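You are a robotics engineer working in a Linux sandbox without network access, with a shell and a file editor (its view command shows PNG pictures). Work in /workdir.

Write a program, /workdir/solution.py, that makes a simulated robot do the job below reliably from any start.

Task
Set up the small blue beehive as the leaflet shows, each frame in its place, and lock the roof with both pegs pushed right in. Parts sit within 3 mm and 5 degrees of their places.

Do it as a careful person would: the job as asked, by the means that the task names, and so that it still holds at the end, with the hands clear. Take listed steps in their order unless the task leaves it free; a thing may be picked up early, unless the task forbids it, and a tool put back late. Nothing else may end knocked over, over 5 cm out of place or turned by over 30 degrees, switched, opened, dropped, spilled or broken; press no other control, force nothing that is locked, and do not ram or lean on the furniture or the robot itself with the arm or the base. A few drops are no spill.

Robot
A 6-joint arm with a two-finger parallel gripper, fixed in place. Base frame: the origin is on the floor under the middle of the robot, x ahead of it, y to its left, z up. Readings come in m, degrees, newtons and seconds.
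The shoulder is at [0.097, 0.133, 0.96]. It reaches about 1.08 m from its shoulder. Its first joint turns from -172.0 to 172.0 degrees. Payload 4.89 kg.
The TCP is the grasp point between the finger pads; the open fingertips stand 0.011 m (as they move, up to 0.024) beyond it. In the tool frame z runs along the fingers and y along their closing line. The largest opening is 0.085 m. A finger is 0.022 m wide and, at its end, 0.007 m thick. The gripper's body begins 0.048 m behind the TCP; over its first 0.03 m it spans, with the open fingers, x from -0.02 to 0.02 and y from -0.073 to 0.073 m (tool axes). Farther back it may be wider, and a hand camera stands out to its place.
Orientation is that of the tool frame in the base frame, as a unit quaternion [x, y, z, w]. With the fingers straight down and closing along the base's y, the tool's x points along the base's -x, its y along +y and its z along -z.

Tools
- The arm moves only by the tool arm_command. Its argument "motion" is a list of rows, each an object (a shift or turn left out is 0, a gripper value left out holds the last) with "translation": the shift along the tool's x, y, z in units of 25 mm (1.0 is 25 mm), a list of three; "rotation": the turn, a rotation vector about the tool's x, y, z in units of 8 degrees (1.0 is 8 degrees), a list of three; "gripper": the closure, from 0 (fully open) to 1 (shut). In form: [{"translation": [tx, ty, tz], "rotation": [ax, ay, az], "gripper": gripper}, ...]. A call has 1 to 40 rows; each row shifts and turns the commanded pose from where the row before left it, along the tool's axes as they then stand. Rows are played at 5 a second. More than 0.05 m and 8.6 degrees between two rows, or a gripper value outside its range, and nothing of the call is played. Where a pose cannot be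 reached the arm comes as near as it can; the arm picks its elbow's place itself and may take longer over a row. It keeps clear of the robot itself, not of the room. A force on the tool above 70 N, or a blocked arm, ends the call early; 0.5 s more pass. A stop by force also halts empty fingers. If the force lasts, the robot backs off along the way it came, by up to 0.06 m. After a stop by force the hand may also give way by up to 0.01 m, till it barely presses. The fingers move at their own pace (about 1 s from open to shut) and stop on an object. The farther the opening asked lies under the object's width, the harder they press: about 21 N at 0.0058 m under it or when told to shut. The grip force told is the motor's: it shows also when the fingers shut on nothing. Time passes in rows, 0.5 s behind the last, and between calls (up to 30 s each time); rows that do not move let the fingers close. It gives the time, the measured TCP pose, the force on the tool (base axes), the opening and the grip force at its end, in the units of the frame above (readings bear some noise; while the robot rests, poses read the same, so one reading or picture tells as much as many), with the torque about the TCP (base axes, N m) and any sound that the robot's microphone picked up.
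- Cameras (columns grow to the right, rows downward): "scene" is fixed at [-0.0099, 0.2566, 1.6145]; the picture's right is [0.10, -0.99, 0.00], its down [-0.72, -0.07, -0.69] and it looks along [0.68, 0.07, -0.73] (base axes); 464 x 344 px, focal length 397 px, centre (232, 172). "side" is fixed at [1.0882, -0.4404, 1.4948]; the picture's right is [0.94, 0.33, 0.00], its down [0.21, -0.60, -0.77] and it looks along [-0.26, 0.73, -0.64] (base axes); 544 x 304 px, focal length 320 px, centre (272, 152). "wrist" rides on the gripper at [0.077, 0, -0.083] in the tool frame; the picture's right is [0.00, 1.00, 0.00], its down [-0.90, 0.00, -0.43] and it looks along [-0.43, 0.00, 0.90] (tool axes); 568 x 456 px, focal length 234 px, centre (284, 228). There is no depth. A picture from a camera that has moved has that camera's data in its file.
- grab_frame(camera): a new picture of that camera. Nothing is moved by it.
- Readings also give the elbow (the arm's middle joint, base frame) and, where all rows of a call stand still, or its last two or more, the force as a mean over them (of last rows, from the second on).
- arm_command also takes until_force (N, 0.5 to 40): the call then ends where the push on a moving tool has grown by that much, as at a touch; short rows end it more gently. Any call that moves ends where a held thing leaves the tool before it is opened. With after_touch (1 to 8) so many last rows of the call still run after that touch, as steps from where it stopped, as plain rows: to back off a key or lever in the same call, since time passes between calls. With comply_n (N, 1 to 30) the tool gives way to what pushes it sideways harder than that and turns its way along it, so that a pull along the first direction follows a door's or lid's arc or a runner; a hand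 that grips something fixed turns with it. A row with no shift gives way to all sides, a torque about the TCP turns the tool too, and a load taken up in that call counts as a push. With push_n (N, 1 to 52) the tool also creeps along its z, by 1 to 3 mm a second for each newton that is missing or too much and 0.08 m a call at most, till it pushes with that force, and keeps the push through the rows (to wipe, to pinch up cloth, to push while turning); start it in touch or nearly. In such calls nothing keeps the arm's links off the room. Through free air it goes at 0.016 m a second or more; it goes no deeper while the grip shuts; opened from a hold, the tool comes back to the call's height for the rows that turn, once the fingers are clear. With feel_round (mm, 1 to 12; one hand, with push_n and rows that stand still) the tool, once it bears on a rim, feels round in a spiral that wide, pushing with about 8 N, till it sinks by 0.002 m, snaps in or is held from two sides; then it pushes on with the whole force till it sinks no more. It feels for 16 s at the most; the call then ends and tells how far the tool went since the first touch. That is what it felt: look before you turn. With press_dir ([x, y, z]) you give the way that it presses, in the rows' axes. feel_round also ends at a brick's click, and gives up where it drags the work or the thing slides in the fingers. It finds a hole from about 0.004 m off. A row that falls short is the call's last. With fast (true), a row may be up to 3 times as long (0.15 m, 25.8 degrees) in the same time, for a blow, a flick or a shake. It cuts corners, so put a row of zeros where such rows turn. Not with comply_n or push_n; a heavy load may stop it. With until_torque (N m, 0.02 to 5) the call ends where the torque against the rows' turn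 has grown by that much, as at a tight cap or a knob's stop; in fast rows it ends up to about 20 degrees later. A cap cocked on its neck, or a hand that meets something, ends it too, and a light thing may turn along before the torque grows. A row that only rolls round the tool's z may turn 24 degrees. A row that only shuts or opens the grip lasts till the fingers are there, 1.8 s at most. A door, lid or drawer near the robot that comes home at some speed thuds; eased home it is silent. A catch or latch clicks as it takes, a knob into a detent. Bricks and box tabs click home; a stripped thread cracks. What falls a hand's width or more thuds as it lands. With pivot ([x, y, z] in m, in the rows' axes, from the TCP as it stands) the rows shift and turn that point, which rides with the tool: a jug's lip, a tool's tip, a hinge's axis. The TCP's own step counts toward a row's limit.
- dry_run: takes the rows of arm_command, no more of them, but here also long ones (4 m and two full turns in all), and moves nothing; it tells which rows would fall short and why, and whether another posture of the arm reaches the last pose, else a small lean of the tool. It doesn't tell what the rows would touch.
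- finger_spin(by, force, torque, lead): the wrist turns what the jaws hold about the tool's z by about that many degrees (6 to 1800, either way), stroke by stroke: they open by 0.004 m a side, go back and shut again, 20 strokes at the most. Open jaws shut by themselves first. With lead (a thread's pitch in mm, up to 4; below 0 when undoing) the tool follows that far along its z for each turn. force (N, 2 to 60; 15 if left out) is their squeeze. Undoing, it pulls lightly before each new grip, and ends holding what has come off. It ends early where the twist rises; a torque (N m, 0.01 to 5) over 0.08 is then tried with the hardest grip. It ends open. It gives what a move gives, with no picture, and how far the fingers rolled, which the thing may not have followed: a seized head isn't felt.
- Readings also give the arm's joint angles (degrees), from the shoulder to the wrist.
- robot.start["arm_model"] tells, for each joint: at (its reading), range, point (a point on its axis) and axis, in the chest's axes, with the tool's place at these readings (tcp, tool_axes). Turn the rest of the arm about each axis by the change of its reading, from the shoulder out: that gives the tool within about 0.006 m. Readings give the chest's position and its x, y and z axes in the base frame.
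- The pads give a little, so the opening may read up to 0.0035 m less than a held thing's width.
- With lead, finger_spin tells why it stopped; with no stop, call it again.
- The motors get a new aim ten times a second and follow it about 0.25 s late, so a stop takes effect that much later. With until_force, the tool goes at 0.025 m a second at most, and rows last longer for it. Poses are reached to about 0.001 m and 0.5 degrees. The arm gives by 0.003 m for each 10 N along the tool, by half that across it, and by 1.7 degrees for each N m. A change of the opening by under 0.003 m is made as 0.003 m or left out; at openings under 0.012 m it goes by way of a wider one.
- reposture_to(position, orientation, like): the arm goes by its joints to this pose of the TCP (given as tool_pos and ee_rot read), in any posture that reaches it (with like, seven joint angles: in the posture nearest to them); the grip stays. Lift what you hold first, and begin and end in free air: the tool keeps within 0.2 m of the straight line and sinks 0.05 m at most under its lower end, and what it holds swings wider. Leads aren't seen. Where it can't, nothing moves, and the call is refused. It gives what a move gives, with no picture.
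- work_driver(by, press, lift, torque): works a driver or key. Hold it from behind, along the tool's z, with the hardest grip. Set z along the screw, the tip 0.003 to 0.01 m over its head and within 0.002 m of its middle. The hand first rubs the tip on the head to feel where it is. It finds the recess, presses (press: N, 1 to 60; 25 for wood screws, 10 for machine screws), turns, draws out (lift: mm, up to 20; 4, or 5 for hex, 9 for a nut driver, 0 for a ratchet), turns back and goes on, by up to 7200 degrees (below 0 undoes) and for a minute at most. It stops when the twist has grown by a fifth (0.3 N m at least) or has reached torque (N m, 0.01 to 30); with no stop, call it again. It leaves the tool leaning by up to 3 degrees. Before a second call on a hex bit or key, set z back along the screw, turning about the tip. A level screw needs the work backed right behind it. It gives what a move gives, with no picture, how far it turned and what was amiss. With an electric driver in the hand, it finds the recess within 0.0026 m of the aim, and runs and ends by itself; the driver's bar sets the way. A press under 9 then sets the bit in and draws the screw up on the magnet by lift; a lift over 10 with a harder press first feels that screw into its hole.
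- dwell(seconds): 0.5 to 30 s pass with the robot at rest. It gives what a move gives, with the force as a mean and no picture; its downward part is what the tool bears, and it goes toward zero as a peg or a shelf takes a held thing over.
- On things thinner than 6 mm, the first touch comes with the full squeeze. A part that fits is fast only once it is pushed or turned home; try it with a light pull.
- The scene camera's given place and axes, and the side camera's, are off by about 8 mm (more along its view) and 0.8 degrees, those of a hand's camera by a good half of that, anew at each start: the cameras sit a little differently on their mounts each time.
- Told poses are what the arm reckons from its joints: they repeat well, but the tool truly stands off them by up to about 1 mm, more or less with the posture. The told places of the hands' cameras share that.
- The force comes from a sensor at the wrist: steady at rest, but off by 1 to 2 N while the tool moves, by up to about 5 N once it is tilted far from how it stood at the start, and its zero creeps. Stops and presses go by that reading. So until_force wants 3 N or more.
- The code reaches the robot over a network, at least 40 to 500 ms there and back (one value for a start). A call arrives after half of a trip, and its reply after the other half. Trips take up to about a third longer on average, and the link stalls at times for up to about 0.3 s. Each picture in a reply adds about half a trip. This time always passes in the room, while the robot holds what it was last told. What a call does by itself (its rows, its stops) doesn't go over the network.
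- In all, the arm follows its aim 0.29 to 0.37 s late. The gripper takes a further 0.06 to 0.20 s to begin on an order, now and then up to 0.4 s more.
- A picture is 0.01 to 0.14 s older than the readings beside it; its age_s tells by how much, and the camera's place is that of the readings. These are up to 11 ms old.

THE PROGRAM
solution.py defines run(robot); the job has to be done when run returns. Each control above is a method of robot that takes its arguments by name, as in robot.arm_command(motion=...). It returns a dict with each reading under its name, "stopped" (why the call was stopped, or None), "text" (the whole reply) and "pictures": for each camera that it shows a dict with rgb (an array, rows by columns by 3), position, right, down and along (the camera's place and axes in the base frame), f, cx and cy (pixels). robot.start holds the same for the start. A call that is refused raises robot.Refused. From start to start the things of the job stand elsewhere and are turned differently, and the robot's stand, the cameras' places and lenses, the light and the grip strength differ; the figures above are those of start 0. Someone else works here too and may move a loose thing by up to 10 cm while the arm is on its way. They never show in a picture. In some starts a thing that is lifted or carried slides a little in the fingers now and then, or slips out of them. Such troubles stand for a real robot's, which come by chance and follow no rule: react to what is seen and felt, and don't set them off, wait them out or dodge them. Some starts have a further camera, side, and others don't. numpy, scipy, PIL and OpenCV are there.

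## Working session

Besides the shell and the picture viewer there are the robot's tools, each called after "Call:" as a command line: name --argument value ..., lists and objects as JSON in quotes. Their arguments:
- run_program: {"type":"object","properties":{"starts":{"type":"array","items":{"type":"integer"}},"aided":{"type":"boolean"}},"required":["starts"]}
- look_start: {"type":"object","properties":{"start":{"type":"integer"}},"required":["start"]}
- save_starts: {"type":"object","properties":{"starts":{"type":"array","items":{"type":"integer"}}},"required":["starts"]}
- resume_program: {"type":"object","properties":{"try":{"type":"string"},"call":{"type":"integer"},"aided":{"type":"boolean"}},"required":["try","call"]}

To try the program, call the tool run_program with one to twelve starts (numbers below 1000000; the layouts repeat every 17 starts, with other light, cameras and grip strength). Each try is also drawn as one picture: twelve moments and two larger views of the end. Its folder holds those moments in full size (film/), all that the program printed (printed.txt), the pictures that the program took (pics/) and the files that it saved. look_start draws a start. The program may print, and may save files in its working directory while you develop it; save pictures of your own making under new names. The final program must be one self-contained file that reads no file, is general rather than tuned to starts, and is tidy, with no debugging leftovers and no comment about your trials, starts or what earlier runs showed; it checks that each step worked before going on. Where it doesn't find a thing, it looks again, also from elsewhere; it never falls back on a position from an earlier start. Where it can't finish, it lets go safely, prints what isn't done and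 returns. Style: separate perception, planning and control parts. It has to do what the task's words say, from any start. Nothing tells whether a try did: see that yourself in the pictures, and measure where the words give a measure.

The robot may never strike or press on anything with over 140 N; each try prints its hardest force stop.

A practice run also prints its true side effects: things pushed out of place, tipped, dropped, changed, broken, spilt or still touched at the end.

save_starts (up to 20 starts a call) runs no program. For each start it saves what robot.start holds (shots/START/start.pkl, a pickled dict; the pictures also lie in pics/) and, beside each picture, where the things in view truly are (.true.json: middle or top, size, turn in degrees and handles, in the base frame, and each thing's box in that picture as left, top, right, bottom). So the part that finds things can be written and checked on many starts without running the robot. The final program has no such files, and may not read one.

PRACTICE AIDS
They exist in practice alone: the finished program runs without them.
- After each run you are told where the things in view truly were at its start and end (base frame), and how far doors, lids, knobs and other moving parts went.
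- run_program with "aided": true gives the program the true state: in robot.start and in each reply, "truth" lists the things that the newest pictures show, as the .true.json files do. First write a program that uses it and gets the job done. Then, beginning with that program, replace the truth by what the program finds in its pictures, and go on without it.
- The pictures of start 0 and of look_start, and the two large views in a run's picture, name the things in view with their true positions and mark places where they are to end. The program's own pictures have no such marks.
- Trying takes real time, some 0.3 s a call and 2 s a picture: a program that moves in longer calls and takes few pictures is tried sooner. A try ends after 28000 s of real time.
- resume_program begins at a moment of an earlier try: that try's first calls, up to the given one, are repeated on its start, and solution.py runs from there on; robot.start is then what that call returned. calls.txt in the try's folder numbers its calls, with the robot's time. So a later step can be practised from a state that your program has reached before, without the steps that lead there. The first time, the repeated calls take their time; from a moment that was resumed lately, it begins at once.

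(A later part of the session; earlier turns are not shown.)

```bash
cd /workdir && cat src/d4_scene.py src/f_clearance.py
```

```text
# ======================================================================================
# Perception: what stands where
# ======================================================================================

STEADY = freedom((1.2, 1.2, 0.35), (0.05, 0.05, 1.2))
SEATED = freedom(0.6, 0.6)
RESTING = freedom((30, 30, 0.8), (0.1, 0.1, 20))
TILTED = freedom((30, 30, 6), (5, 5, 20))
FIRM = freedom((0.25, 0.15, 0.25), (0.1, 0.25, 0.15))
# Ways in which a held part may have shifted: the support below which each is tried, the least number of edge points
# that it takes, its freedom, and the grid that is searched.
SLIDES = [(0.92, 0, freedom((0.4, 0.2, 4), (0.3, 1, 0.4)), offset_grid(zs=span(9, 1.5) + 6)),
          (0.8, 0, freedom((0.4, 0.2, 4), (0.3, 4, 0.4)),
           offset_grid(zs=span(12, 1.5) + 3, turns=span(20, 2.5), axis=Y)),
          (0.7, 80, freedom((3, 0.4, 6), (1.5, 8, 2)),
           offset_grid(span(12, 1.5), zs=span(12, 1.5) + 3, turns=span(20, 2.5), axis=Y))]
TWISTS = [(0.8, 0, freedom((1, 0.4, 4), (1, 3, 10)), offset_grid(zs=span(6, 1.5) + 3, turns=span(30, 1)))]
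WEDGES = [(0.85, 0, freedom((1, 1.5, 3), (5, 2, 5)), offset_grid(zs=span(3, 1.5), turns=span(14, 1), axis=axis))
          for axis in (X, Z)]
GROUNDS = MM * np.array([0, -12])  # the board and the table
LEDGES = MM * np.array([12, 22, 122])  # the hive's floor, the gate's holder and the crown board
TABLE = [box((-900, 900), (-500, 900), (-100, -12))]
LEAFLET = [box((-900, 900), (255, 900), (-12, 275))]
ROOF_FRONT = SHAPES["roof"].only("front")
ROOF_PLACE = shift(z=75 * MM)
FRAMES = ("honey frame", "wax frame", "feeder")
BOARD_COLOUR = np.array([0.408, 0.333, 0.259])


class Thing:
    """A part of the kit, or a stand. While it sits in another thing or in the hand, it moves with that."""

    def __init__(self, kind, shape, at):
        self.kind, self.shape = kind, shape
        self.base, self.local = None, at

    @property
    def at(self):
        return self.local if self.base is None else self.base.at @ self.local

    @at.setter
    def at(self, at):
        self.local = at if self.base is None else inverse(self.base.at) @ at

    @property
    def middle(self):
        return apply(self.at, self.shape.middle)

    def attach(self, base):
        at, self.base = self.at, base
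        self.at = at


def levelled(at):
    return flat_pose(*at[:3, 3], yaw_of(at))


class Scene:
    """What is known to stand on the table. `bench` is the frame of the hive as it was first found."""

    def __init__(self):
        self.hive, self.bench, self.things = None, None, []

    def begin(self, hive):
        self.hive = Thing("hive", HIVE, hive)
        self.bench = hive
        self.things = [self.hive]

    def bodies(self, *without):
        return [(TABLE, self.bench), (LEAFLET, self.bench)] + [
            (thing.shape.solids, thing.at) for thing in self.things if thing not in without]

    def occluders(self, *without):
        return self.bodies(*without)[2:]

    def blanket(self, height):
        """A body that covers the whole table up to a height, for ways that must clear things not yet seen."""
        return [box((-900, 900), (-500, 900), (-100, height / MM))], self.bench

    def parts(self, kind):
        return [thing for thing in self.things if thing.kind == kind]

    def loose(self):
        return [thing for thing in self.things if thing.kind in SHAPES and thing.base is None]

    def missing(self):
        return [kind for kind, count in COUNTS.items() if len(self.parts(kind)) < count]

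    def site(self, step):
        """The pose of the thing that takes a step's part. A peg goes through the roof and the hive: for it, the
        pose is shifted sideways so that the place lies between their two holes."""
        at = self.parts(step.site)[0].at
        if step.site != "roof":
            return at
        hole = step.place[:3, 3]
        return at @ shift(x=(apply(inverse(at) @ self.hive.at @ ROOF_PLACE, hole) - hole)[0] / 2)

    def add_board(self, views):
        found = settle(BOARD, views, self.bench @ shift(y=-55 * MM), 40, 4, bodies=self.occluders())
        self.things.append(Thing("board", BOARD, found.at))

    def colour_gains(self, views):
        """The factors for red, green and blue that give the board its own colour in these views."""
        points = apply(self.parts("board")[0].at, MM * np.array([(x, y, 1) for x, y in lattice(span(400, 20),
                                                                                              span(140, 20))]))
        seen = np.median(np.vstack([view.values_at(view.rgb, points, self.occluders()) for view in views]), 0)
        return np.clip(BOARD_COLOUR * seen.sum() / seen, 0.75, 1.33)

    def find(self, kind, faces, views, middle, size, levels):
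        area = self.bench @ shift(*apply(inverse(self.bench), middle)[:2])
        return find(SHAPES[kind], faces, views, area, size, levels, self.bodies()[:1] + self.occluders(),
                    COUNTS[kind] - len(self.parts(kind)))

    def add_parts(self, views):
        """Takes stock of the parts as they are laid out."""
        for kind in self.missing():
            poses = self.find(kind, top_faces(kind), views, apply(self.bench, (0.02, -0.04, 0)), (1.2, 0.6), GROUNDS)
            self.things += [Thing(kind, SHAPES[kind], at) for at in poses]
        self.add_stands(views)

    def stray(self, kind, views, middle):
        """A missing part that these views of a point seem to show, however it may lie; or None."""
        small, shape = tumbled_faces(kind), SHAPES[kind]
        level = self.find(kind, top_faces(kind) + small, views, middle, (0.44, 0.44),
                          [*GROUNDS, *LEDGES] if small else GROUNDS)
        guesses = [] if small else guess_poses(kind, views, middle, 0.25, self.bodies())
        best = likeliest(shape, views, level + guesses, self.occluders())
        if best.good(0.6, 100):
            level = [at for at in level if apart(shape, at, best.at) < 4 * MM] or [best.at]
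        if level and (kind not in FRAMES or frame_kind(views, level[0], self.occluders()) == kind):
            return Thing(kind, shape, level[0])
        return None

    def add_stands(self, views):
        """Adds the stands that the feeder and the gate come in."""
        for feeder in self.parts("feeder"):
            self.add_stand("rack", RACK, views, [feeder.at @ shift(x * MM, 0, -97 * MM) for x in span(92, 46)])
        for gate in self.parts("gate"):
            self.add_stand("holder", HOLDER, views, [gate.at, gate.at @ turn(Z, 180)])

    def add_stand(self, kind, shape, views, guesses):
        if self.parts(kind):
            return
        near = nearest_views(views, guesses[0][:3, 3] + 0.05 * Z, 4) or views
        found = max((settle(shape, near, at, 4, 2, bodies=self.occluders(), tries=1) for at in guesses),
                    key=lambda found: found.support)
        self.things.append(Thing(kind, shape, found.at))

    def gone(self, thing, view):
        """Whether the view shows clearly that a thing is no longer where it was."""
        found = fit(thing.shape, [view], thing.at, STEADY, (4, 3, 2), self.occluders(thing))
        return (found.count >= max(50, len(thing.shape.points) / 6) and found.support < 0.3
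                and unit(view.eye - thing.middle)[2] > 0.6)

    def track(self, thing, views):
        """Fits a resting thing near where it was last seen. Tells whether it is there; None if it is out of sight."""
        bodies = self.occluders(thing)
        at = levelled(thing.at) if thing is self.hive else thing.at
        found = fit(thing.shape, views, at, STEADY, bodies=bodies)
        if found.count < (120 if thing is self.hive else 25):
            return None
        if found.support < 0.72:
            moved = settle(thing.shape, views, at, 8, 8, RESTING, bodies)
            found = moved if moved.good(found.support + 0.1, 40) else found
        if found.support < 0.65 and thing is not self.hive and thing.shape.radius > 40 * MM:
            tilted = fit(thing.shape, views, found.at, TILTED, (6, 5, 4, 3, 2, 1.5, 1.5), bodies)
            found = tilted if tilted.good(found.support + 0.15, 40) else found
        if found.good(0.5):
            thing.at = found.at
        return found.good(0.5)

    def refit(self, thing, views):
        """Fits a loose part anew, however it may lie. Tells whether it is there."""
        bodies = self.occluders(thing)
        steady = fit(thing.shape, views, thing.at, STEADY, bodies=bodies)
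        free = likeliest(thing.shape, views, [thing.at], bodies)
        turned = free.count and gap(free.at, thing.at)[1] > 45 and free.evidence > steady.evidence
        found = free if turned or free.good(steady.support + 0.08, 50) else steady
        there = (found.good(0.55 if found.at[2, 2] > 0.999 else 0.67, 40)
                 and stands_out(thing.shape, views, found.at, bodies))
        if there:
            thing.at = found.at
        return there

    def track_placed(self, thing, views, guesses):
        """Fits a part that may not have gone all the way in. Tells whether it is there; None if it is out of sight."""
        bodies = self.occluders(thing)
        found = fit(thing.shape, views, guesses[0], SEATED, bodies=bodies)
        if found.count < 20:
            return None
        if found.support < 0.9:
            other = max((fit(thing.shape, views, guess, TILTED, (8, 6, 5, 4, 3, 2, 1.5, 1.5), bodies)
                         for guess in guesses), key=lambda other: other.support)
            found = other if other.support > found.support + 0.12 else found
        if found.good(0.55):
            thing.at = found.at
        return found.good(0.55)

    def track_held(self, thing, view, gripped, wedged, bumped):
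        """Fits the part in the hand, given its pose there so far. Gives that pose, or a new one if it has slid.

        Left to itself, a part only sinks between the pads: any other shift has to show very clearly.
        """
        side = view.tool[:3, 1]
        ahead = unit(np.cross(side, -Z))
        pads = pose(apply(view.tool, (0, 0, fingertip(view.opening) - 6 * MM)),
                    np.column_stack([ahead, side, np.cross(ahead, side)]))
        at, bodies = view.tool @ gripped, self.occluders(thing)
        firm = found = fit(thing.shape, [view], at, FIRM, bodies=bodies, frame=pads)
        shifts = [*(WEDGES if wedged else ()), *SLIDES, *(TWISTS if thing.kind == "crown board" else ())]
        for enough, least, free, grid in shifts:
            if found.support < enough and firm.count >= least:
                slid = best_fit(thing.shape, [view], at, pads, grid, 2, free, bodies)
                sunk = apply(at - slid.at, thing.shape.middle)[2] > 1 * MM and gap(at, slid.at)[1] < 3
                needed = max(found.support + 0.1, 0 if sunk or wedged or bumped else firm.support + 0.33)
                found = slid if slid.good(needed) and apart(thing.shape, found.at, slid.at) > 1.3 * MM else found
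        if not found.good(0.5):
            return gripped
        thing.at = found.at
        return gripped if found is firm else thing.local
# ======================================================================================
# Planning: clearance and routes
# ======================================================================================

LINK_RADIUS = 52 * MM
NEAREST_WRIST = 0.29
TRAVEL_MARGIN = 12 * MM
STANDOFF = 0.07
LIFT = 12 * MM


@functools.cache
def hand_points(millimetres):
    """Points on the hand's surface at an opening (tool frame), and the room that each one needs round it."""
    solids = hand_solids(millimetres)
    groups = [(solid.surface(4 * MM), 0.0) for solid in solids[0:2] + solids[4:6]]
    groups += [(solid.surface(8 * MM), 4 * MM) for solid in solids[2:4] + solids[6:]]
    groups += [(solid.surface(12 * MM), 5 * MM) for solid in (GRIPPER_BODY, HAND_CAMERA, CAMERA_BRACKET)]
    groups += [(MM * np.array([(0, 0, z) for z in range(-100, -190, -20)]), 43 * MM)]
    return (np.vstack([points for points, _ in groups]),
            np.concatenate([np.full(len(points), room) for points, room in groups]))


def clearance(points, room, bodies, enough=30 * MM):
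    """The least free distance between points, each with room round it, and bodies; at most `enough`."""
    room = np.broadcast_to(room, len(points))
    least = enough
    for solids, at in bodies:
        local = apply(inverse(at), points)
        low, high = (local - room[:, None]).min(0) - least, (local + room[:, None]).max(0) + least
        for solid in solids:
            if (solid.high > low).all() and (solid.low < high).all():
                least = min(least, (solid.distance(local) - room).min())
    return least


class Load:
    """What the hand is like on a way: its opening, and the shape that it holds with its pose in the tool frame."""

    def __init__(self, opening, shape=None, hold=None):
        self.points, self.room = hand_points(int(np.clip(round(opening / MM), 0, 85)))
        if shape is not None:
            self.points = np.vstack([self.points, apply(hold, shape.surface)])
            self.room = np.concatenate([self.room, np.zeros(len(shape.surface))])


class Leg:
    """A stretch of a route: the tool's pose as a function of the share of the way."""

    def __init__(self, along):
        self.along = along
        poses = [along(share) for share in np.linspace(0, 1, 7)]
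        self.length, self.angle = 6 * np.max([gap(a, b) for a, b in zip(poses, poses[1:])], axis=0)

    def poses(self, step, turn_step):
        count = int(max(self.length / step, self.angle / turn_step)) + 1
        return [self.along(share) for share in np.linspace(0, 1, count + 1)]


def line(start, end):
    return Leg(lambda share: blend(start, end, share))


class Planner:
    """Tells where the arm can go without touching anything, and by which way."""

    def __init__(self, start):
        self.arm = Kinematics(start)
        self.bracket = inverse(tool_pose(start)) @ camera_pose(start["pictures"]["wrist"])

    def links(self, tool):
        """Points along the arm, or None where the pose is out of easy reach or the arm would meet itself."""
        solved = self.arm.solve(tool)
        if solved is None:
            return None
        (swing, _, bend, pitch, yaw, roll), links = solved
        fine = (abs(swing) < 165 and 14 < bend < 152 and 10 < pitch < 215 and 25 < yaw < 155 and abs(roll) < 172
                and np.hypot(*(links[1] - self.arm.foot)[:2]) > NEAREST_WRIST)
        return links if fine else None

    def free(self, tool, load, bodies):
        """The free distance round the arm, the hand and its load; far below zero where it is out of reach."""
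        links = self.links(tool)
        if links is None:
            return -1.0
        return clearance(np.vstack([apply(tool, load.points), links]),
                         np.concatenate([load.room, np.full(len(links), LINK_RADIUS)]), bodies)

    def passes(self, leg, load, bodies, margin, step=15 * MM):
        poses = leg.poses(step, 6.0)
        return (all(self.links(tool) is not None for tool in poses[1:])
                and all(self.free(tool, load, bodies) >= margin for tool in poses[1:]))

    def standoff(self, tool, load, bodies, distance=STANDOFF):
        """A pose from which the hand gets to this one in a straight line, or None."""
        margin = min(3 * MM, self.free(tool, load, bodies) - 0.7 * MM)
        back = -tool[:3, 2]
        inward = -unit((tool[:3, 3] - self.arm.foot) * (1, 1, 0))
        slide = tool[:3, 0] * (inward @ tool[:3, 0])
        for way, share in itertools.product((back, Z, unit(back + 0.4 * slide)), (1.0, 0.6)):
            start = pose(share * distance * way) @ tool
            if self.passes(line(tool, start), load, bodies, margin, 7 * MM):
                return start
        return None

    def raised(self, tool, height, inward):
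        out = tool.copy()
        out[2, 3] = max(tool[2, 3], height)
        out[:2, 3] -= inward * unit((tool[:3, 3] - self.arm.foot)[:2])
        return out

    def ways_up(self, tool, height, load, bodies):
        """A free way from a pose up to a height, as its corners: straight up, or partly inwards if reach is short."""
        margin = min(TRAVEL_MARGIN / 2, self.free(tool, load, bodies) - 0.7 * MM)
        for inward, share in ((0, 0), (0.04, 0.5), (0.04, 0), (0.09, 0.5), (0.09, 0), (0.15, 0)):
            corners = [tool, self.raised(tool, tool[2, 3] + share * (height - tool[2, 3]), 0),
                       self.raised(tool, height, inward)]
            corners = [tool] + [b for a, b in zip(corners, corners[1:]) if gap(a, b)[0] > 0.1 * MM]
            if all(self.passes(line(a, b), load, bodies, margin) for a, b in zip(corners, corners[1:])):
                return corners
        return None

    def way_out(self, tool, load, bodies):
        """A pose, a short straight move from this one, where nothing hangs over the hand and its load; or None."""
        margin = min(TRAVEL_MARGIN / 2, self.free(tool, load, bodies) - 0.7 * MM)
        out = shift(z=LIFT) @ tool
        if self.free(out, load, bodies) >= margin and self.ways_up(out, out[2, 3] + 0.08, load, bodies):
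            return out
        ways = [unit(turn(Z, angle)[:3, 0] + rise * Z) for rise in (3, 1.5, 0.7, 0.1) for angle in range(0, 360, 30)]
        for distance, way in itertools.product((0.015, 0.03, 0.06), ways):
            out = pose(distance * way) @ tool
            if (self.passes(line(tool, out), load, bodies, margin, 4 * MM)
                    and self.ways_up(out, out[2, 3] + 0.08, load, bodies)):
                return out
        return None

    def arch(self, start, end, load, bodies, beneath):
        """Legs that lead up from one pose, across over the bodies and those beneath, and down to another; or None."""
        for height in min(start[2, 3], end[2, 3]) + 0.03 * np.arange(13):
            up, down = self.ways_up(start, height, load, bodies), self.ways_up(end, height, load, bodies)
            if up is None or down is None:
                continue
            across = Leg(functools.partial(self.arm.swing, up[-1], down[-1]))
            if self.passes(across, load, [*bodies, *beneath], TRAVEL_MARGIN):
                down = down[::-1]
                return [*map(line, up, up[1:]), across, *map(line, down, down[1:])]
        return None

    def route(self, start, end, load, bodies, beneath=()):
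        """Legs that lead from one pose to another by a free way, or None."""
        if self.links(end) is None:
            return None
        margin = min(TRAVEL_MARGIN, *(self.free(tool, load, bodies) - 0.7 * MM for tool in (start, end)))
        distance, angle = gap(start, end)
        if distance < 0.06 and angle < 20 and self.passes(line(start, end), load, bodies, margin, 5 * MM):
            return [line(start, end)]
        legs = self.arch(start, end, load, bodies, beneath)
        if legs is not None:
            return legs
        first, last = (self.way_out(tool, load, bodies) for tool in (start, end))
        first, last = start if first is None else first, end if last is None else last
        legs = self.arch(first, last, load, bodies, beneath)
        return legs and [line(start, first), *legs, line(last, end)]

    def viewpoints(self, point, distance, heading, lean):
        """Reachable tool poses whose camera has the point well in view, those nearest to the wish first."""
        choices = sorted(itertools.product(range(-180, 180, 15), (-20, -10, 0, 10, 20, 30, 40, 50)),
                         key=lambda choice: abs(choice[0]) / 45 + abs(choice[1]) / 15)
        sight = self.bracket[:3, :3] @ unit((0, -0.12, 1))
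        for more_heading, more_lean in choices:
            if -30 <= lean + more_lean <= 45:
                tool = hand_pose(point, heading + more_heading, lean + more_lean)
                tool = tool @ pose(-self.bracket[:3, 3] - distance * sight)
                if self.links(tool) is not None:
                    yield tool
```

```bash
cd /workdir && cat src/g_grips.py src/h_control.py
```

```text
# ======================================================================================
# Planning: the leaflet's steps, and grips for them
# ======================================================================================

class Step:
    """A part's place in the thing that takes it, and the stops before it where the hand waits and looks.

    The stops are offsets from the place (mm). From the last one the part goes straight in.
    """

    def __init__(self, name, kind, site, place, *stops):
        self.name, self.kind, self.site, self.place = name, kind, site, place
        self.stops = [pose(MM * np.array(stop)) @ place for stop in stops]
        self.way = -unit(stops[-1])
        self.rest = place @ shift(0, -1 * MM, -1 * MM) @ turn(X, 7) if site == "roof" else place
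        self.part = None

    def before(self, distance):
        """The part's pose in its site, this far before its place."""
        return pose(-distance * self.way) @ self.place

    def met_by(self, local):
        """Whether a part with this pose in the site sits in its place. How deep a peg sits is told by touch."""
        off = apply(local, SHAPES[self.kind].middle) - apply(self.rest, SHAPES[self.kind].middle)
        askew = min(gap(local @ symmetry, self.rest)[1] for symmetry in symmetries(self.kind))
        if self.kind == "peg":
            return np.linalg.norm(off * (1, 0.3, 1)) < 3 * MM and askew < 50
        return np.linalg.norm(off) < 2.5 * MM and askew < 20 and local[:3, 2] @ self.rest[:3, 2] > np.cos(np.radians(4))


def set_down(kind, place):
    """A step that only sets a part down, at this pose over the board."""
    return Step(f"{kind} on the board", kind, "board", place, (0, 0, 25))


def leaflet():
    def place(*millimetres):
        return pose(MM * np.array(millimetres))

    frames = [("honey frame", 1), ("honey frame", 4), ("wax frame", 2), ("wax frame", 3), ("feeder", 5)]
    return [Step("gate in its guides", "gate", "hive", place(0, -72, 12), (0, -20, 40), (0, 0, 36)),
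            *(Step(f"{kind} in slot {slot}", kind, "hive", place(36 * (slot - 3), 0, 110), (0, 0, 105), (0, 0, 26))
              for kind, slot in frames),
            Step("crown board on the hive", "crown board", "hive", place(0, 0, 111), (0, 0, 70), (0, 0, 14)),
            Step("cork in the round hole", "cork", "crown board", place(72, 0, 2), (0, 0, 45), (0, 0, 17)),
            Step("queen cage in the slot", "queen cage", "crown board", place(-18, 0, -29), (0, 0, 75), (0, 0, 47)),
            Step("roof on the hive", "roof", "hive", ROOF_PLACE, (0, 0, 85)),
            Step("left peg in", "peg", "roof", place(-54, -75, 11), (0, -60, 0), (0, -27, 0)),
            Step("right peg in", "peg", "roof", place(54, -75, 11), (0, -60, 0), (0, -27, 0))]


def symmetries(kind):
    """The turns after which a part looks and fits the same."""
    if kind == "cork":
        return [turn(Z, angle) for angle in range(0, 360, 15)]
    if kind == "peg":
        return [turn(Y, angle) for angle in range(0, 360, 90)]
    return [turn(Z, angle) for angle in ((0,) if kind in ("roof", "crown board") else (0, 180))]


def rests(kind):
    """The poses in which a part can be set down on level ground, the handiest first."""
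    tipped = {"gate": [turn(X, 90), turn(Y, 90)], "queen cage": [turn(Y, 86)], "cork": [turn(X, 90)],
              **dict.fromkeys(FRAMES, [turn(X, 99), turn(Y, 90), turn(Y, -90)])}
    return [resting(SHAPES[kind], rotation) for rotation in [np.eye(4), *tipped.get(kind, ())]]


class Grip:
    """A way to hold a part: its width there (mm), and the hand's pose at the fingertips in the part's frame."""

    def __init__(self, width, tips, cost=0.0):
        self.width, self.cost = width * MM, cost
        self.tool = tips @ shift(z=-fingertip(self.width))
        self.square = self

    def swayed(self, angle):
        """This grip with the hand tipped sideways. The part may stay wedged so, or come square between the pads."""
        grip, pads = copy.copy(self), shift(z=fingertip(self.width) - 6 * MM)
        grip.tool = self.tool @ pads @ turn(X, angle) @ inverse(pads)
        grip.width, grip.cost = self.width + abs(angle) / 8 * MM, self.cost + abs(angle) / 2
        return grip


def grip_over(width, x, lowest, heading, lean, cost=0.0):
    """A grip whose pads are centred over a spot on the part's x axis and reach down to a height."""
    tips = turn(Z, heading)[:3, 0] * 5 * np.tan(np.radians(lean)) + (x, 0, lowest + 11 * abs(np.sin(np.radians(lean))))
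    return Grip(width, hand_pose(MM * tips, heading, lean), cost + abs(lean) / 20)


def grip_before(width, farthest, lowest, lean, cost):
    """A grip that leans away from a wall behind the part: its pads reach to a limit in y and down to a height."""
    tips = (0, farthest - 11 * np.cos(np.radians(lean)), lowest + 11 * np.sin(np.radians(lean)))
    return Grip(width, hand_pose(MM * np.array(tips), 90, lean), cost)


@functools.cache
def grips(kind):
    """The ways to hold a part of this kind for putting it in its place."""
    if kind == "gate":
        return [grip_before(48, 3, 32, lean, abs(lean - 20) / 10) for lean in (15, 20, 25)]
    if kind == "crown board":
        return [grip_over(20, 23, 14, heading, lean, 2 * abs(np.cos(np.radians(heading))))
                for heading in range(0, 360, 30) for lean in (0, 10)]
    if kind == "cork":
        return [grip_over(28, 0, 11.5, heading, lean, abs(heading - 90) / 90)
                for heading in (30, 60, 90, 120, 150) for lean in (0, 10)]
    if kind == "queen cage":
        standing = [grip_over(width, 0, 43, heading, lean)
                    for width, heading in ((16, 90), (16, 270), (36, 0), (36, 180)) for lean in (0, 10, 20)]
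        return standing + [Grip(36, hand_pose(MM * np.array((-1.5, 0, 46.5)), heading, lean), 3)
                           for heading, lean in ((0, 45), (180, -45))]
    if kind == "roof":
        return [grip_over(16, 0, 102, heading, lean) for heading in (0, 180) for lean in (0, 10, -10, 20, -20)]
    if kind == "peg":
        return [grip_before(16, -3.5, -6.5, lean, abs(lean - 25) / 10) for lean in (20, 25, 30)]
    return [grip_over(22, 0, -8, 90, lean) for lean in (0, 10)]


STEEP = -0.55
SWAYS = [(0,), (6, -6, 12, -12)]
LONGEST_DRAG = 70 * MM
PEG_PUSH = grip_before(0, -24, -9.3, 25, 0)
PAD = MM * np.array([(x, 0, -z) for x in range(-10, 11, 2) for z in range(1, 30, 2)])


def pinch_boxes(kind):
    """Boxes within a part (mm) whose opposite faces can be pinched, each with the axes across which they can."""
    if kind == "gate":
        return [(((-24, 24), (-4, 4), (0, 52)), (X, Y, Z))]
    if kind == "queen cage":
        return [(((-8, 8), (-18, 18), (40, 54)), (X, Y)), (((-6.5, 6.5), (-15, 15), (0, 40)), (Y,)),
                (((-6.5, 6.5), (-15, 15), (0, 54)), (Z,))]
    if kind == "cork":
        return [(((-14, 14), (-12, 12), (9, 23)), (X,)), (((-10, 10), (-10, 10), (0, 23)), (Z,))]
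    if kind == "peg":
        return [(((-8, 8), (-24, 0), (-8, 8)), (X,))]
    if kind in ("roof", "crown board"):
        return []
    body = (-11, 11) if kind == "feeder" else (-9, 9)
    return [(((-11, 11), (-60, 60), (-18, 0)), (X,)), (((-11, 11), (30, 60), (-18, 0)), (X,)),
            ((body, (28, 48), (-85, -13)), (X,)), ((body, (-48, 48), (-85, -65)), (X,)),
            (((-11, 11), (48, 60), (-12, 0)), (Z,))]


def pinch(shape, limits, axis, angle, margin):
    """A grip on a box within a part: as near the part's middle as it can be while the pads stay short of the box's
    far sides. None if too little of the pads would bear, or if the hand would meet the part."""
    low, high = MM * np.array(limits, float).T
    width, across = abs((high - low) @ axis), np.roll(axis, 1)
    anchor = np.where(axis, (low + high) / 2, np.clip(shape.middle, low, high))
    tips = pose(anchor, np.column_stack([across, axis, np.cross(across, axis)])) @ turn(Y, angle) @ shift(z=7 * MM)
    ahead = np.sign(tips[:3, 2].round(3))
    reach = (ahead * apply(tips, MM * np.array([(-11, 0, 0), (11, 0, 0)]))).max(0)
    tips[:3, 3] -= ahead * np.maximum(reach - np.where(ahead > 0, high, -low) + margin, 0)
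    pad = apply(tips, PAD)
    bearing = pad[((pad > low) & (pad < high)).all(1)]
    if len(bearing) < 10:
        return None
    grip = Grip(width / MM, tips, 20 / len(bearing) + np.linalg.norm(bearing.mean(0) - shape.middle) / (30 * MM))
    hand = hand_points(round(width / MM) + 6)[0]
    return grip if clearance(apply(grip.tool, hand), 0, [(shape.solids, np.eye(4))]) > 2 * MM else None


@functools.cache
def moving_grips(kind):
    """All grips that are good enough to move a part to a better spot, or to turn it over."""
    found = [pinch(SHAPES[kind], limits, sign * axis, angle, margin * MM) for limits, axes in pinch_boxes(kind)
             for axis, sign, angle, margin in itertools.product(axes, (1, -1), range(5, 360, 10), (1.3, 3))]
    return grips(kind) + [grip for grip in found if grip]


def swayed(choices, angles):
    return [grip.swayed(angle) for grip in choices for angle in angles]


class Taking:
    """How to take a part: the turn that renames its sides, the grip, and the hand's opening as it comes."""

    def __init__(self, symmetry, grip, opening, cost):
        self.symmetry, self.grip, self.opening, self.cost = symmetry, grip, opening, cost


class Handling:
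    """Chooses grips that suit both where a part lies and where it is to go. `failed` lists tool poses to shun."""

    def __init__(self, planner, scene):
        self.planner, self.scene = planner, scene
        self.failed = []

    def strain(self, tool):
        """A cost for poses near the ends of the arm's range."""
        (_, _, bend, _, _, roll), _ = self.planner.arm.solve(tool)
        return (roll / 150) ** 4 + 2 * ramp(bend, 35, 14)

    def failures(self, tool, distance=6 * MM, angle=8):
        return sum(np.all(np.less(gap(tool, other), (distance, angle))) for other in self.failed)

    def release_gap(self, tool, width, way, bodies, margin=0.8 * MM):
        """How far before this pose the hand has to let go for its opening fingers to stay clear; None if too far."""
        load = Load(width + 4 * MM)
        for distance in MM * np.arange(0, 21):
            if self.planner.free(pose(-distance * way) @ tool, load, bodies) >= margin:
                return distance
        return None

    def takings(self, kind, at, choices, bodies):
        """Ways to take a part with these grips, each given with a cost: one way for each grip, the best first."""
        options = []
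        for symmetry, (grip, cost) in itertools.product(symmetries(kind), choices):
            tool = at @ symmetry @ grip.tool
            if tool[2, 2] < STEEP and self.planner.links(tool) is not None and self.failures(tool) < 2:
                total = cost + grip.cost + self.strain(tool) + 1 + tool[2, 2] + 3 * self.failures(tool)
                options += [Taking(symmetry, grip, min(WIDEST, grip.width + spare * MM), total + more)
                            for spare, more in ((14, 0), (9, 0.5), (6, 1.5))]
        offered = set()
        for option in sorted(options, key=lambda option: option.cost):
            tool, load = at @ option.symmetry @ option.grip.tool, Load(option.opening)
            if (option.grip not in offered and self.planner.free(tool, load, bodies) >= 0.8 * MM
                    and self.planner.standoff(tool, load, bodies) is not None):
                offered.add(option.grip)
                yield option

    def placing(self, tool, width, step, bodies):
        """The cost of bringing a part to a step's place with the tool at this pose in its frame; None if it cannot."""
        site = self.scene.parts(step.site)[0].at
        last, first = site @ step.place @ tool, site @ step.stops[0] @ tool
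        if last[2, 2] > STEEP or self.planner.links(last) is None or self.planner.links(first) is None:
            return None
        if step.site == "board":
            return self.strain(last) if self.planner.free(last, Load(width + 4 * MM), bodies) > 0.8 * MM else None
        early = self.release_gap(last, width, site[:3, :3] @ step.way, bodies)
        return None if early is None else self.strain(last) + early / (5 * MM)

    def spots(self, part):
        """Steps that set a part down on a free stretch of the board, in each way that it can rest, with their costs."""
        board = self.scene.parts("board")[0]
        others, found = self.scene.occluders(part, board), []
        for (rank, rest), yaw in itertools.product(enumerate(rests(part.kind)), range(0, 360, 45)):
            centred = pose(-apply(rest, part.shape.middle) * (1, 1, 0)) @ rest
            places = (flat_pose(x * MM, -110 * MM, 0, yaw) @ centred for x in (60, 0, 120, -60, 180, -120, -180, -240))
            free = (place for place in places
                    if clearance(apply(board.at @ place, part.shape.surface), 0, others) > 22 * MM)
            found += [(10 * rank, set_down(part.kind, place)) for place in itertools.islice(free, 1)]
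        return found

    def hop(self, takings, onward, bodies):
        """The best of the takings with which the part can be set down on one of these spots, given with their costs."""
        options = [(taking.cost + cost, taking, spot) for cost, spot in onward for taking in takings]
        for _, taking, spot in sorted(options, key=lambda option: option[0]):
            if self.placing(taking.grip.tool, taking.grip.width, spot, bodies) is not None:
                return taking, spot
        return None

    def movings(self, part, at, sways=(0,)):
        """All ways to take a part that has this pose, with grips that are good enough to move it."""
        choices = [(grip, 0) for grip in swayed(moving_grips(part.kind), sways)]
        return list(self.takings(part.kind, at, choices, self.scene.bodies(part)))

    def plan(self, part, step):
        """How to take a part, and the step to take it to: its own if a grip suits both ends, else a spot on the board
        from which it gets there with one or two new grips. None if there is no way."""
        bodies, board = self.scene.bodies(part), self.scene.parts("board")[0].at

        @functools.cache
        def suitable(sways):
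            choices = [(grip, self.placing(grip.tool, grip.width, step, bodies))
                       for grip in swayed(grips(part.kind), sways)]
            return [(grip, cost) for grip, cost in choices if cost is not None]

        def direct(at, sways=(0,)):
            return next(self.takings(part.kind, at, suitable(sways), bodies), None)

        for sways in SWAYS:
            if taking := direct(part.at, sways):
                return taking, step
            takings, spots = self.movings(part, part.at, sways), [spot for _, spot in self.spots(part)]
            last = [(taking.cost, spot) for spot in spots if (taking := direct(board @ spot.place))]
            if found := self.hop(takings, last, bodies):
                return found
            for spot in spots:
                found = self.hop(takings, [(0, spot)], bodies)
                if found and self.hop(self.movings(part, board @ spot.place), last, bodies):
                    return found
        return None

    def plan_aside(self, part):
        """How to take a part that is badly placed, and any spot on the board for it, best upright; or None."""
        spots = self.spots(part)
        plans = (self.hop(self.movings(part, part.at, sways), spots, self.scene.bodies(part)) for sways in SWAYS)
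        return next(filter(None, plans), None)

    def free_run(self, part, way):
        """How far a part can slide along a level way before it touches something."""
        surface, bodies = apply(part.at, part.shape.surface) + 4 * MM * Z, self.scene.bodies(part)
        margin = min(0, clearance(surface, 0, bodies) - 0.7 * MM)
        runs = np.arange(0, LONGEST_DRAG, 1.5 * MM)
        return max(itertools.takewhile(lambda run: clearance(surface + run * way, 0, bodies) >= margin, runs))

    def pressing(self, part, move):
        """A pose of the shut hand on top of a part from which it can drag the part by this much, or None."""
        load, bodies, own = Load(0), self.scene.bodies(part), [(part.shape.solids, part.at)]
        ends = [share * part.shape.radius * unit(move) for share in (0, 0.3, -0.3)]
        for lean, end, heading in itertools.product((0, 15, 30), ends, range(0, 360, 45)):
            tool = hand_pose(part.middle + end, yaw_of(self.scene.bench) + heading, lean) @ shift(z=-fingertip(0))
            while clearance(apply(tool, load.points), load.room, own) < 0:
                tool = shift(z=1 * MM) @ tool
            poses = line(tool, pose(move) @ tool).poses(5 * MM, 1)
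            if (all(self.planner.free(at, load, bodies) > 2 * MM for at in poses)
                    and all(self.planner.ways_up(at, at[2, 3] + 0.1, load, bodies) for at in (poses[0], poses[-1]))):
                return tool
        return None

    def plan_drag(self, part):
        """How to drag a part that is hemmed in to where most grips reach it: the tool's pose and its shift; or None."""
        ways = [(self.scene.bench @ turn(Z, angle))[:3, 0] for angle in range(0, 360, 30)]
        runs = [(self.free_run(part, way), way) for way in ways]
        moves = [share * run * way for run, way in runs for share in (1, 0.6, 0.3) if share * run > 4 * MM]
        counts = [sum(len(self.movings(part, pose(move) @ part.at, sways)) / len(sways) ** 2 for sways in SWAYS)
                  for move in moves]
        for count, move in sorted(zip(counts, moves), key=lambda pair: -pair[0]):
            if count and (tool := self.pressing(part, move)) is not None:
                return tool, move
        return None

    def blocker(self, part, step):
        """A loose part that lies so near to this one that the hand cannot get at it, and can be moved; or None."""
        surface = apply(part.at, part.shape.surface)
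        near = [other for other in self.scene.loose()
                if other is not part and clearance(surface, 0, [(other.shape.solids, other.at)]) < 18 * MM]
        if near and self.plan(part, step) is None:
            return next(filter(self.plan_aside, near), None)
        return None
# ======================================================================================
# Control
# ======================================================================================

ROW_SHIFT, ROW_TURN, MOST_ROWS = 0.025, 8.0, 40
AIM_SLACK = freedom(0.7, 0.35)
STILL = {"translation": [0.0, 0.0, 0.0]}
TALLEST = 125 * MM


class Mishap(Exception):
    """Something went otherwise than planned, and may be tried again."""


class DeadEnd(Exception):
    """The job cannot be finished."""


class Arm:
    """The arm and its gripper. Rows count from the pose last asked for, the aim, which the tool stands a little off."""

    def __init__(self, robot, bracket):
        self.robot = robot
        self.bracket = bracket
        self.mount, self.gains = np.eye(4), np.ones(3)
        self.aim = tool_pose(robot.start)
        self.note(robot.start)

    def note(self, reply):
        self.at = tool_pose(reply)
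        self.opening = reply["gripper_width"]
        self.stopped = reply.get("stopped")

    def command(self, rows, **options):
        try:
            self.note(self.robot.arm_command(motion=rows, **options))
        except self.robot.Refused as refusal:
            self.aim = self.at
            raise Mishap(f"a move was refused: {refusal}") from None

    def play(self, poses, **options):
        """Runs through the poses, a row for each, and comes to rest. Tells whether nothing stopped it."""
        path = [self.aim, *poses]
        steps = [untwist(inverse(a) @ b) for a, b in zip(path, poses)]
        rows = [{"translation": (step[:3] / ROW_SHIFT).tolist(), "rotation": (np.degrees(step[3:]) / ROW_TURN).tolist()}
                for step in steps] + [STILL] * 2
        for first in range(0, len(rows), MOST_ROWS):
            self.command(rows[first:first + MOST_ROWS], **options)
            if self.stopped:
                break
        self.aim = poses[-1]
        if self.stopped:
            self.aim = min((blend(a, b, share) for a, b in zip(path, poses) for share in np.linspace(0, 1, 6)),
                           key=lambda tool: gap(tool, self.at)[0])
        self.aim = self.at @ twist(np.clip(untwist(inverse(self.at) @ self.aim), -AIM_SLACK, AIM_SLACK))
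        return not self.stopped

    def follow(self, legs, laden=False):
        """Follows a route, easing in and out of each leg. Tells whether it got to the end."""
        step, turn_step = (0.02, 4.0) if laden else (0.03, 5.2)
        poses = []
        for leg in legs:
            shares = np.linspace(0, 1, int(max(leg.length / step, leg.angle / turn_step)) + 3)[1:]
            poses += [leg.along(share * share * (3 - 2 * share)) for share in shares]
        if not self.play(poses):
            return False
        distance, angle = gap(self.at, poses[-1])
        return distance < 4 * MM and angle < 2

    def feel(self, end, force, step=2 * MM):
        """Goes straight to a pose in short rows, unless the push on the tool grows by the force on the way."""
        return self.play(line(self.aim, end).poses(step, 1.0)[1:], until_force=force)

    def trim(self, end, axes, slack):
        """Poses are reached to a millimetre only: asks for others nearby until the tool is true along these axes."""
        for _ in range(4):
            miss = axes @ (end - self.at)[:3, 3]
            if np.linalg.norm(miss) < slack:
                break
            self.play([pose(miss @ axes) @ self.aim])

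    def open(self, width):
        closure = float(np.clip(1 - width / WIDEST, 0, 1))
        self.command([{"gripper": closure}])

    def shut(self):
        self.open(0.0)

    def look(self):
        view = View(self.robot.grab_frame(camera="wrist")["pictures"]["wrist"])
        self.at = view.told @ inverse(self.bracket)
        view.camera, view.tool, view.opening = view.told @ self.mount, self.at, self.opening
        view.balance(self.gains)
        return view


class Mover:
    """Moves the hand, and the part that it holds, by free ways among the things that are known."""

    def __init__(self, arm, planner, scene):
        self.arm, self.planner, self.scene = arm, planner, scene
        self.held, self.width, self.bumped = None, 0.0, False

    def load(self):
        return Load(self.arm.opening) if self.held is None else Load(self.width, self.held.shape, self.held.local)

    def holds(self):
        return self.held is not None and self.arm.opening > self.width - 5 * MM

    def check_hold(self):
        if self.held is not None and not self.holds():
            raise Mishap(f"the {self.held.kind} slipped out")

    def follow(self, legs):
        arrived = self.arm.follow(legs, self.held is not None)
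        self.check_hold()
        if not arrived:
            raise Mishap("the arm did not get through")

    def feel(self, tool, force, step):
        """Goes straight towards a pose until something is touched. Tells how far the tool is still from it."""
        self.bumped |= not self.arm.feel(tool, force, step)
        self.check_hold()
        return gap(self.arm.at, tool)[0]

    def reach(self, tool, force, step):
        """Goes straight to a pose, ready for a touch. Tells whether it got there. A single stop may be noise."""
        return any(self.feel(tool, force, step) < 2.5 * MM or not self.arm.stopped for _ in range(2))

    def travel(self, tool, unseen=()):
        """Goes to a pose by a free way; the empty hand keeps high if it can. Tells whether there was a way."""
        route = functools.partial(self.planner.route, self.arm.at, tool, self.load(),
                                  [*self.scene.bodies(self.held), *unseen])
        legs = (self.held is None and route([self.scene.blanket(TALLEST)])) or route()
        if legs:
            self.follow(legs)
        return bool(legs)

    def visit(self, point, distance, heading=0, lean=-15, height=TALLEST, shows=None):
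        """A view of a point, taken from above everything of this height; None if there is no place for it."""
        unseen = [self.scene.blanket(height)]
        for tool in self.planner.viewpoints(point, distance, yaw_of(self.scene.bench) + 90 + heading, lean):
            if (self.planner.free(tool, self.load(), self.scene.bodies(self.held) + unseen) > 15 * MM
                    and (shows is None or shows((tool @ self.planner.bracket)[:3, 3])) and self.travel(tool, unseen)):
                return self.arm.look()
        return None

    def back_off(self):
        """Draws the empty hand back from what it is at."""
        start = self.planner.standoff(self.arm.at, self.load(), self.scene.bodies())
        self.follow([line(self.arm.at, self.arm.at @ shift(z=-STANDOFF / 2) if start is None else start)])

    def release(self):
        """Opens the fingers a little. Gives the part that they held."""
        part, self.held = self.held, None
        part.attach(None)
        self.arm.open(self.width + 4 * MM)
        return part
```

```bash
cd /workdir && sed -n 1,300p src/i_job.py
```

```text
# ======================================================================================
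# The job: looking for things
# ======================================================================================

# Where the camera is pointed, in mm from the hive; some with its distance, heading and lean.
HIVE_SIGHTS = [((0, 0, 116), 0.2, 0, -15), ((0, 0, 116), 0.2, -60, 5), ((0, 0, 116), 0.2, -130, -10),
               ((0, -40, 90), 0.25, 0, 25), ((0, 0, 116), 0.2, 60, 5), ((0, 0, 116), 0.2, 130, -10)]
SURVEY = [(-350, 70, 60), (-200, 70, 60), (-330, -120, 0), (-120, -120, 0), (80, -120, 0), (260, -120, 0),
          (420, -100, 0), (350, 70, 60), (200, 90, 60)]
SEARCH = [(x, y, 50) for x in span(440, 220) for y in (-140, 90)]
ROUND_SIGHTS = [((0, 0), 0), ((-60, 40), 70), ((60, 40), -70), ((0, -80), 0), ((0, 70), 150)]
HIGHEST = 205 * MM


class Scout:
    """Takes the hand camera round to find things, and keeps the scene up to date."""

    def __init__(self, mover, start):
        self.mover, self.start = mover, start
        self.arm, self.planner, self.scene = mover.arm, mover.planner, mover.scene

    def room_views(self):
        """Pictures of the room: those of the start first, then new ones from high up all round the robot."""
        top = tool_pose(self.start)
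        for name, picture in self.start["pictures"].items():
            yield View(picture, top, self.start["gripper_width"]) if name == "wrist" else View(picture)
        below = [([box((-2000, 2000), (-2000, 2000), (-500, -30))], pose(top[:3, 3]))]
        for bearing in (0, 40, -40, 80, -80):
            point = self.planner.arm.foot * (1, 1, 0) + apply(turn(Z, bearing), (0.5, 0, top[2, 3] + 0.1))
            legs = self.planner.route(self.arm.at, hand_pose(point, bearing), self.mover.load(), [], below)
            if legs is not None:
                self.mover.follow(legs)
                yield self.arm.look()

    def find_hive(self):
        """Finds the hive, and with it the hand camera's true place. Gives the views taken of it."""
        for room in self.room_views():
            for rough in spot_hive(room, self.start["tool_pos"][2]):
                away = rough[:3, 1] @ (rough[:3, 3] - self.planner.arm.foot) > 0
                self.scene.begin(rough @ turn(Z, 0 if away else 180))
                view = self.mover.visit(apply(rough, (0, 0, 116 * MM)), 0.36, lean=-10, height=HIGHEST)
                found = view and sight_hive(view, self.scene.bench)
                if not found or not found.good(0.6):
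                    continue
                self.scene.begin(found.at)
                views = [view, *filter(None, (self.mover.visit(apply(found.at, MM * np.array(point)), *sight)
                                              for point, *sight in HIVE_SIGHTS))]
                found, mount = calibrate(views, found.at)
                if found.good(0.6):
                    self.scene.begin(found.at)
                    self.arm.mount = mount
                    return views
        raise DeadEnd("the hive was not found")

    def survey(self):
        """Finds the hive, looks over the whole board and takes stock of the parts."""
        views = self.find_hive()
        views += filter(None, (self.mover.visit(apply(self.scene.bench, MM * np.array(spot)), 0.29) for spot in SURVEY))
        self.scene.add_board(views)
        gains = self.scene.colour_gains(views)
        self.arm.gains = self.arm.gains * gains
        for view in views:
            view.balance(gains)
        self.scene.add_parts(views)
        for kind in self.scene.missing():
            self.search(kind, self.scene.hive.middle)
        self.scene.add_stands(views)

    def inspect(self, point):
        """Close views of a point from three sides."""
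        return list(filter(None, (self.mover.visit(point, 0.21, heading, lean, 50 * MM)
                                  for heading, lean in ((0, 20), (70, 5), (-70, 5)))))

    def view_side(self, at, marks, least):
        """A view of marks on the side of a part that faces along its -y, if there is one so square on."""
        marks, bodies, ahead = apply(at, marks), self.scene.occluders(), at[:3, 1]

        def shows(eye):
            return np.mean((unit(marks - eye) @ ahead) * ~hidden(eye, marks, bodies)) > least

        heading = np.degrees(np.arctan2(ahead[1], ahead[0])) - yaw_of(self.scene.bench) - 90
        return self.mover.visit(marks.mean(0), 0.27, heading, 20, shows=shows)

    def confirm(self, part, views=()):
        """Looks closely at a loose part and fits it anew. If it is not there, it is forgotten."""
        views = [*views, *self.inspect(part.middle)]
        if part.kind == "gate":
            face = part.shape.points[part.shape.points[:, 1] < -3 * MM]
            sides = (self.view_side(part.at @ turn(Z, angle), face, least)
                     for least, angle in itertools.product((0.6, 0.4), (0, 180)))
            views += itertools.islice(filter(None, sides), 1)
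        if not self.scene.refit(part, views):
            self.scene.things.remove(part)

    def add_strays(self, views, point):
        """Takes note of the missing parts that these views of a point show, once a close look has borne them out."""
        for kind in self.scene.missing():
            part = self.scene.stray(kind, views, point)
            if part is not None:
                self.scene.things.append(part)
                self.confirm(part, views)

    def look_round(self, point, turned):
        """Looks at a point from all round, and takes note of the parts that have come there or left it.

        Those that have come are placed first: they may hide others, which would then seem to have left.
        """
        point = apply(self.scene.bench, (*apply(inverse(self.scene.bench), point)[:2], 50 * MM))
        views = list(filter(None, (self.mover.visit(point + self.scene.bench[:3, :2] @ offset * MM, 0.32,
                                                    heading + turned, height=HIGHEST)
                                   for offset, heading in ROUND_SIGHTS)))
        if len(views) < 3:
            return
        self.add_strays(views, point)
        left = [part for part in self.scene.loose()
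                if self.scene.gone(part, views[0]) and self.scene.track(part, views) is False]
        for part in left:
            self.scene.things.remove(part)
        if left:
            self.add_strays(views, point)

    def search(self, kind, near, turns=(0,)):
        """Looks for the missing parts of a kind round a point, then all over the table, the nearest spots first."""
        spots = sorted(apply(self.scene.bench, MM * np.array(SEARCH)), key=lambda spot: np.linalg.norm(spot - near))
        for turned, spot in itertools.product(turns, [near, *spots]):
            if kind in self.scene.missing():
                self.look_round(spot, turned)

    def lose(self, part):
        """Forgets where a part is, and looks for it again."""
        if part in self.scene.things:
            self.scene.things.remove(part)
        self.search(part.kind, part.middle)

    def examine(self, part):
        """Makes sure of where a loose part is, and looks for it if it is not there."""
        self.confirm(part)
        self.search(part.kind, part.middle)

    def view_front(self, at, least):
        """A view of the side of the roof that is its front if it has this pose."""
        return self.view_side(at, ROOF_FRONT.points[::3], least)

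    def orient_roof(self, roof):
        """Finds out which long side of the roof is its front, from the holes and the number on it."""
        for least, angle in itertools.product((0.55, 0.4, 0.25), (0, 180)):
            view = self.view_front(roof.at @ turn(Z, angle), least)
            if view is None:
                continue
            if not self.scene.track(roof, [view]):
                self.examine(roof)
                raise Mishap("the roof is not where it was")
            found = check(ROOF_FRONT, [view], roof.at @ turn(Z, angle), self.scene.occluders(roof))
            if found.count >= 30 and not 0.3 < found.support < 0.5:
                roof.at = roof.at @ turn(Z, angle if found.support > 0.4 else angle + 180)
                return

    def track_site(self, step, views):
        """Fits the thing that takes a step's part, and the thing that this sits on."""
        site = self.scene.parts(step.site)[0]
        for thing in (site.base, site):
            if thing is not None and thing.kind != "board":
                self.scene.track(thing, views)

    def check_hive(self):
        """Takes close views of the hive and fits it anew, also if it has been pushed aside. Gives the views."""
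        hive = self.scene.hive
        views = self.inspect(apply(hive.at, HIVE.top))
        if self.scene.track(hive, views) is False:
            moved = settle(HIVE, views, hive.at, 100, 30, RESTING, self.scene.occluders(hive))
            if moved.good(0.65, 200):
                hive.at = moved.at
        return views

    def sits(self, part, step, views):
        """Whether the views show a part in its place; None if it is out of sight."""
        self.track_site(step, views)
        site = self.scene.parts(step.site)[0]
        guesses = [site.at @ pose(-MM * short * step.way) @ step.rest for short in (0, 5, 10, 16)]
        seen = self.scene.track_placed(part, views, guesses)
        return seen and bool(step.met_by(inverse(site.at) @ part.at))

    def verify(self, part, step, views):
        """Whether a part sits in its place. Unless these views show it so, close ones are taken as well."""
        return (self.sits(part, step, views)
                or self.sits(part, step, views + self.inspect(apply(part.at, part.shape.top))))

    def displaced(self, step, views):
        """Whether a step's part has clearly left its place."""
        self.track_site(step, views)
        seated = fit(step.part.shape, views, step.part.at, SEATED, bodies=self.scene.occluders(step.part))
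        return seated.count >= 60 and seated.support < 0.6 and self.verify(step.part, step, views) is False


# ======================================================================================
# The job: taking parts and putting them in
# ======================================================================================

# Offsets from the true line for one go after another at putting a part in: ahead, aside and twisted (mm).
NUDGES = [(0, 0, 0), (0, 0, 0), (1, 0, 0), (-1, 0, 0), (0, 1, 0), (0, -1, 0), (0, 0, 1), (0, 0, -1),
          (2, 0, 0), (-2, 0, 0)]
# How far short of its place in each of these things a part may be felt to stop, and still count as there (mm).
SHORTFALL = {"hive": 2.2, "roof": 2.2, "crown board": 4.5, "board": 6}


class Fitter:
    """Takes parts and puts them in their places, checking each move by sight and by touch."""

    def __init__(self, mover, scout):
        self.mover, self.scout = mover, scout
        self.arm, self.planner, self.scene = mover.arm, mover.planner, mover.scene
        self.handling = Handling(self.planner, self.scene)
        self.gripped, self.wedged, self.origin, self.trail = None, False, None, []

    def review(self, part):
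        """Looks at a part and what lies round it. Whatever has left its place is looked for again."""
        view = self.arm.look()
        lost = [part] if self.scene.track(part, [view]) is False else [
            thing for thing in self.scene.loose()
            if thing is not part and np.linalg.norm(thing.middle - part.middle) < 0.2 and self.scene.gone(thing, view)]
        if lost:
            self.mover.back_off()
            self.scout.lose(lost[0])
            raise Mishap(f"the {lost[0].kind} is not where it was")

    def drag(self, part, tool, move):
        """Presses lightly on a part with the shut fingers, and draws it over the ground."""
        self.arm.shut()
        if self.mover.travel(shift(z=LIFT) @ tool):
            self.review(part)
            self.mover.feel(shift(z=-6 * MM) @ tool, 4, 2 * MM)
            self.mover.feel(shift(z=-2.5 * MM) @ self.arm.aim, 12, 1 * MM)
            self.mover.feel(pose(move) @ self.arm.aim, 8, 3 * MM)
            self.mover.follow([line(self.arm.at, shift(z=LIFT) @ self.arm.at)])
            part.at = pose((self.arm.at - tool)[:3, 3] * (1, 1, 0)) @ part.at

    def come_to(self, part, step):
        """Brings the open hand before a part. Gives the way to take it and the step that the grip is for."""
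        for _ in range(3):
            plan = (step and self.handling.plan(part, step)) or self.handling.plan_aside(part)
            if plan is None:
                if dragging := self.handling.plan_drag(part):
                    self.drag(part, *dragging)
                break
            taking, target = plan
            planned = part.at = part.at @ taking.symmetry
            before = self.planner.standoff(planned @ taking.grip.tool, Load(taking.opening), self.scene.bodies(part))
            if not self.mover.travel(before):
                self.handling.failed.append(planned @ taking.grip.tool)
                continue
            self.arm.open(taking.opening)
            self.review(part)
            if part.kind == "cork":
                part.at = min((part.at @ turn(Z, angle) for angle in span(30, 1)), key=lambda at: gap(at, planned)[1])
            distance, angle = gap(planned @ taking.grip.tool, part.at @ taking.grip.tool)
            if distance < 4 * MM and angle < 5:
                self.mover.follow([line(self.arm.at, part.at @ inverse(planned) @ self.arm.at)])
                return taking, target
        self.handling.failed.append(pose(part.middle))
        self.scout.examine(part)
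        raise Mishap(f"the hand cannot get at the {part.kind}")

    def close_in(self, part, taking):
        """Puts the fingers round a part and shuts them. Tells what went wrong, if anything."""
        for _ in range(2):
            aim = part.at @ taking.grip.tool
            if not self.mover.reach(aim, 5, 4 * MM):
                return f"the fingers met something at the {part.kind}"
            self.review(part)
            if gap(aim, part.at @ taking.grip.tool)[0] > 3 * MM:
                return f"the {part.kind} is not quite where it was"
            if gap(self.arm.at, part.at @ taking.grip.tool)[0] < 1.2 * MM:
                break
        self.arm.shut()
        if not -5 * MM < self.arm.opening - taking.grip.width < 2.5 * MM:
            self.arm.open(taking.opening)
            return f"the grip on the {part.kind} failed"
        return None

    def take(self, part, step):
        """Takes a part and lifts it a little. Gives the step that the grip is for."""
        taking, target = self.come_to(part, step)
        trouble = self.close_in(part, taking)
        if trouble:
            self.handling.failed.append(part.at @ taking.grip.tool)
            self.mover.back_off()
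            self.scout.examine(part)
            raise Mishap(trouble)
        off = untwist(inverse(part.at @ taking.grip.tool) @ self.arm.at) * (1, 0, 1, 0, 1, 0)
        self.origin, self.trail = part.at, []
        square = taking.grip.square
        self.wedged = self.arm.opening > square.width + 0.4 * MM
        self.mover.held, self.mover.width, self.mover.bumped = part, max(square.width, self.arm.opening), False
        part.base, part.local = self.arm, inverse((taking.grip if self.wedged else square).tool @ twist(off))
        self.gripped = part.local
        out = self.planner.way_out(self.arm.at, self.mover.load(), self.scene.bodies(part))
        self.mover.feel(shift(z=LIFT) @ self.arm.at if out is None else out, 14, 3 * MM)
        return target

    def tool_for(self, step, local):
```

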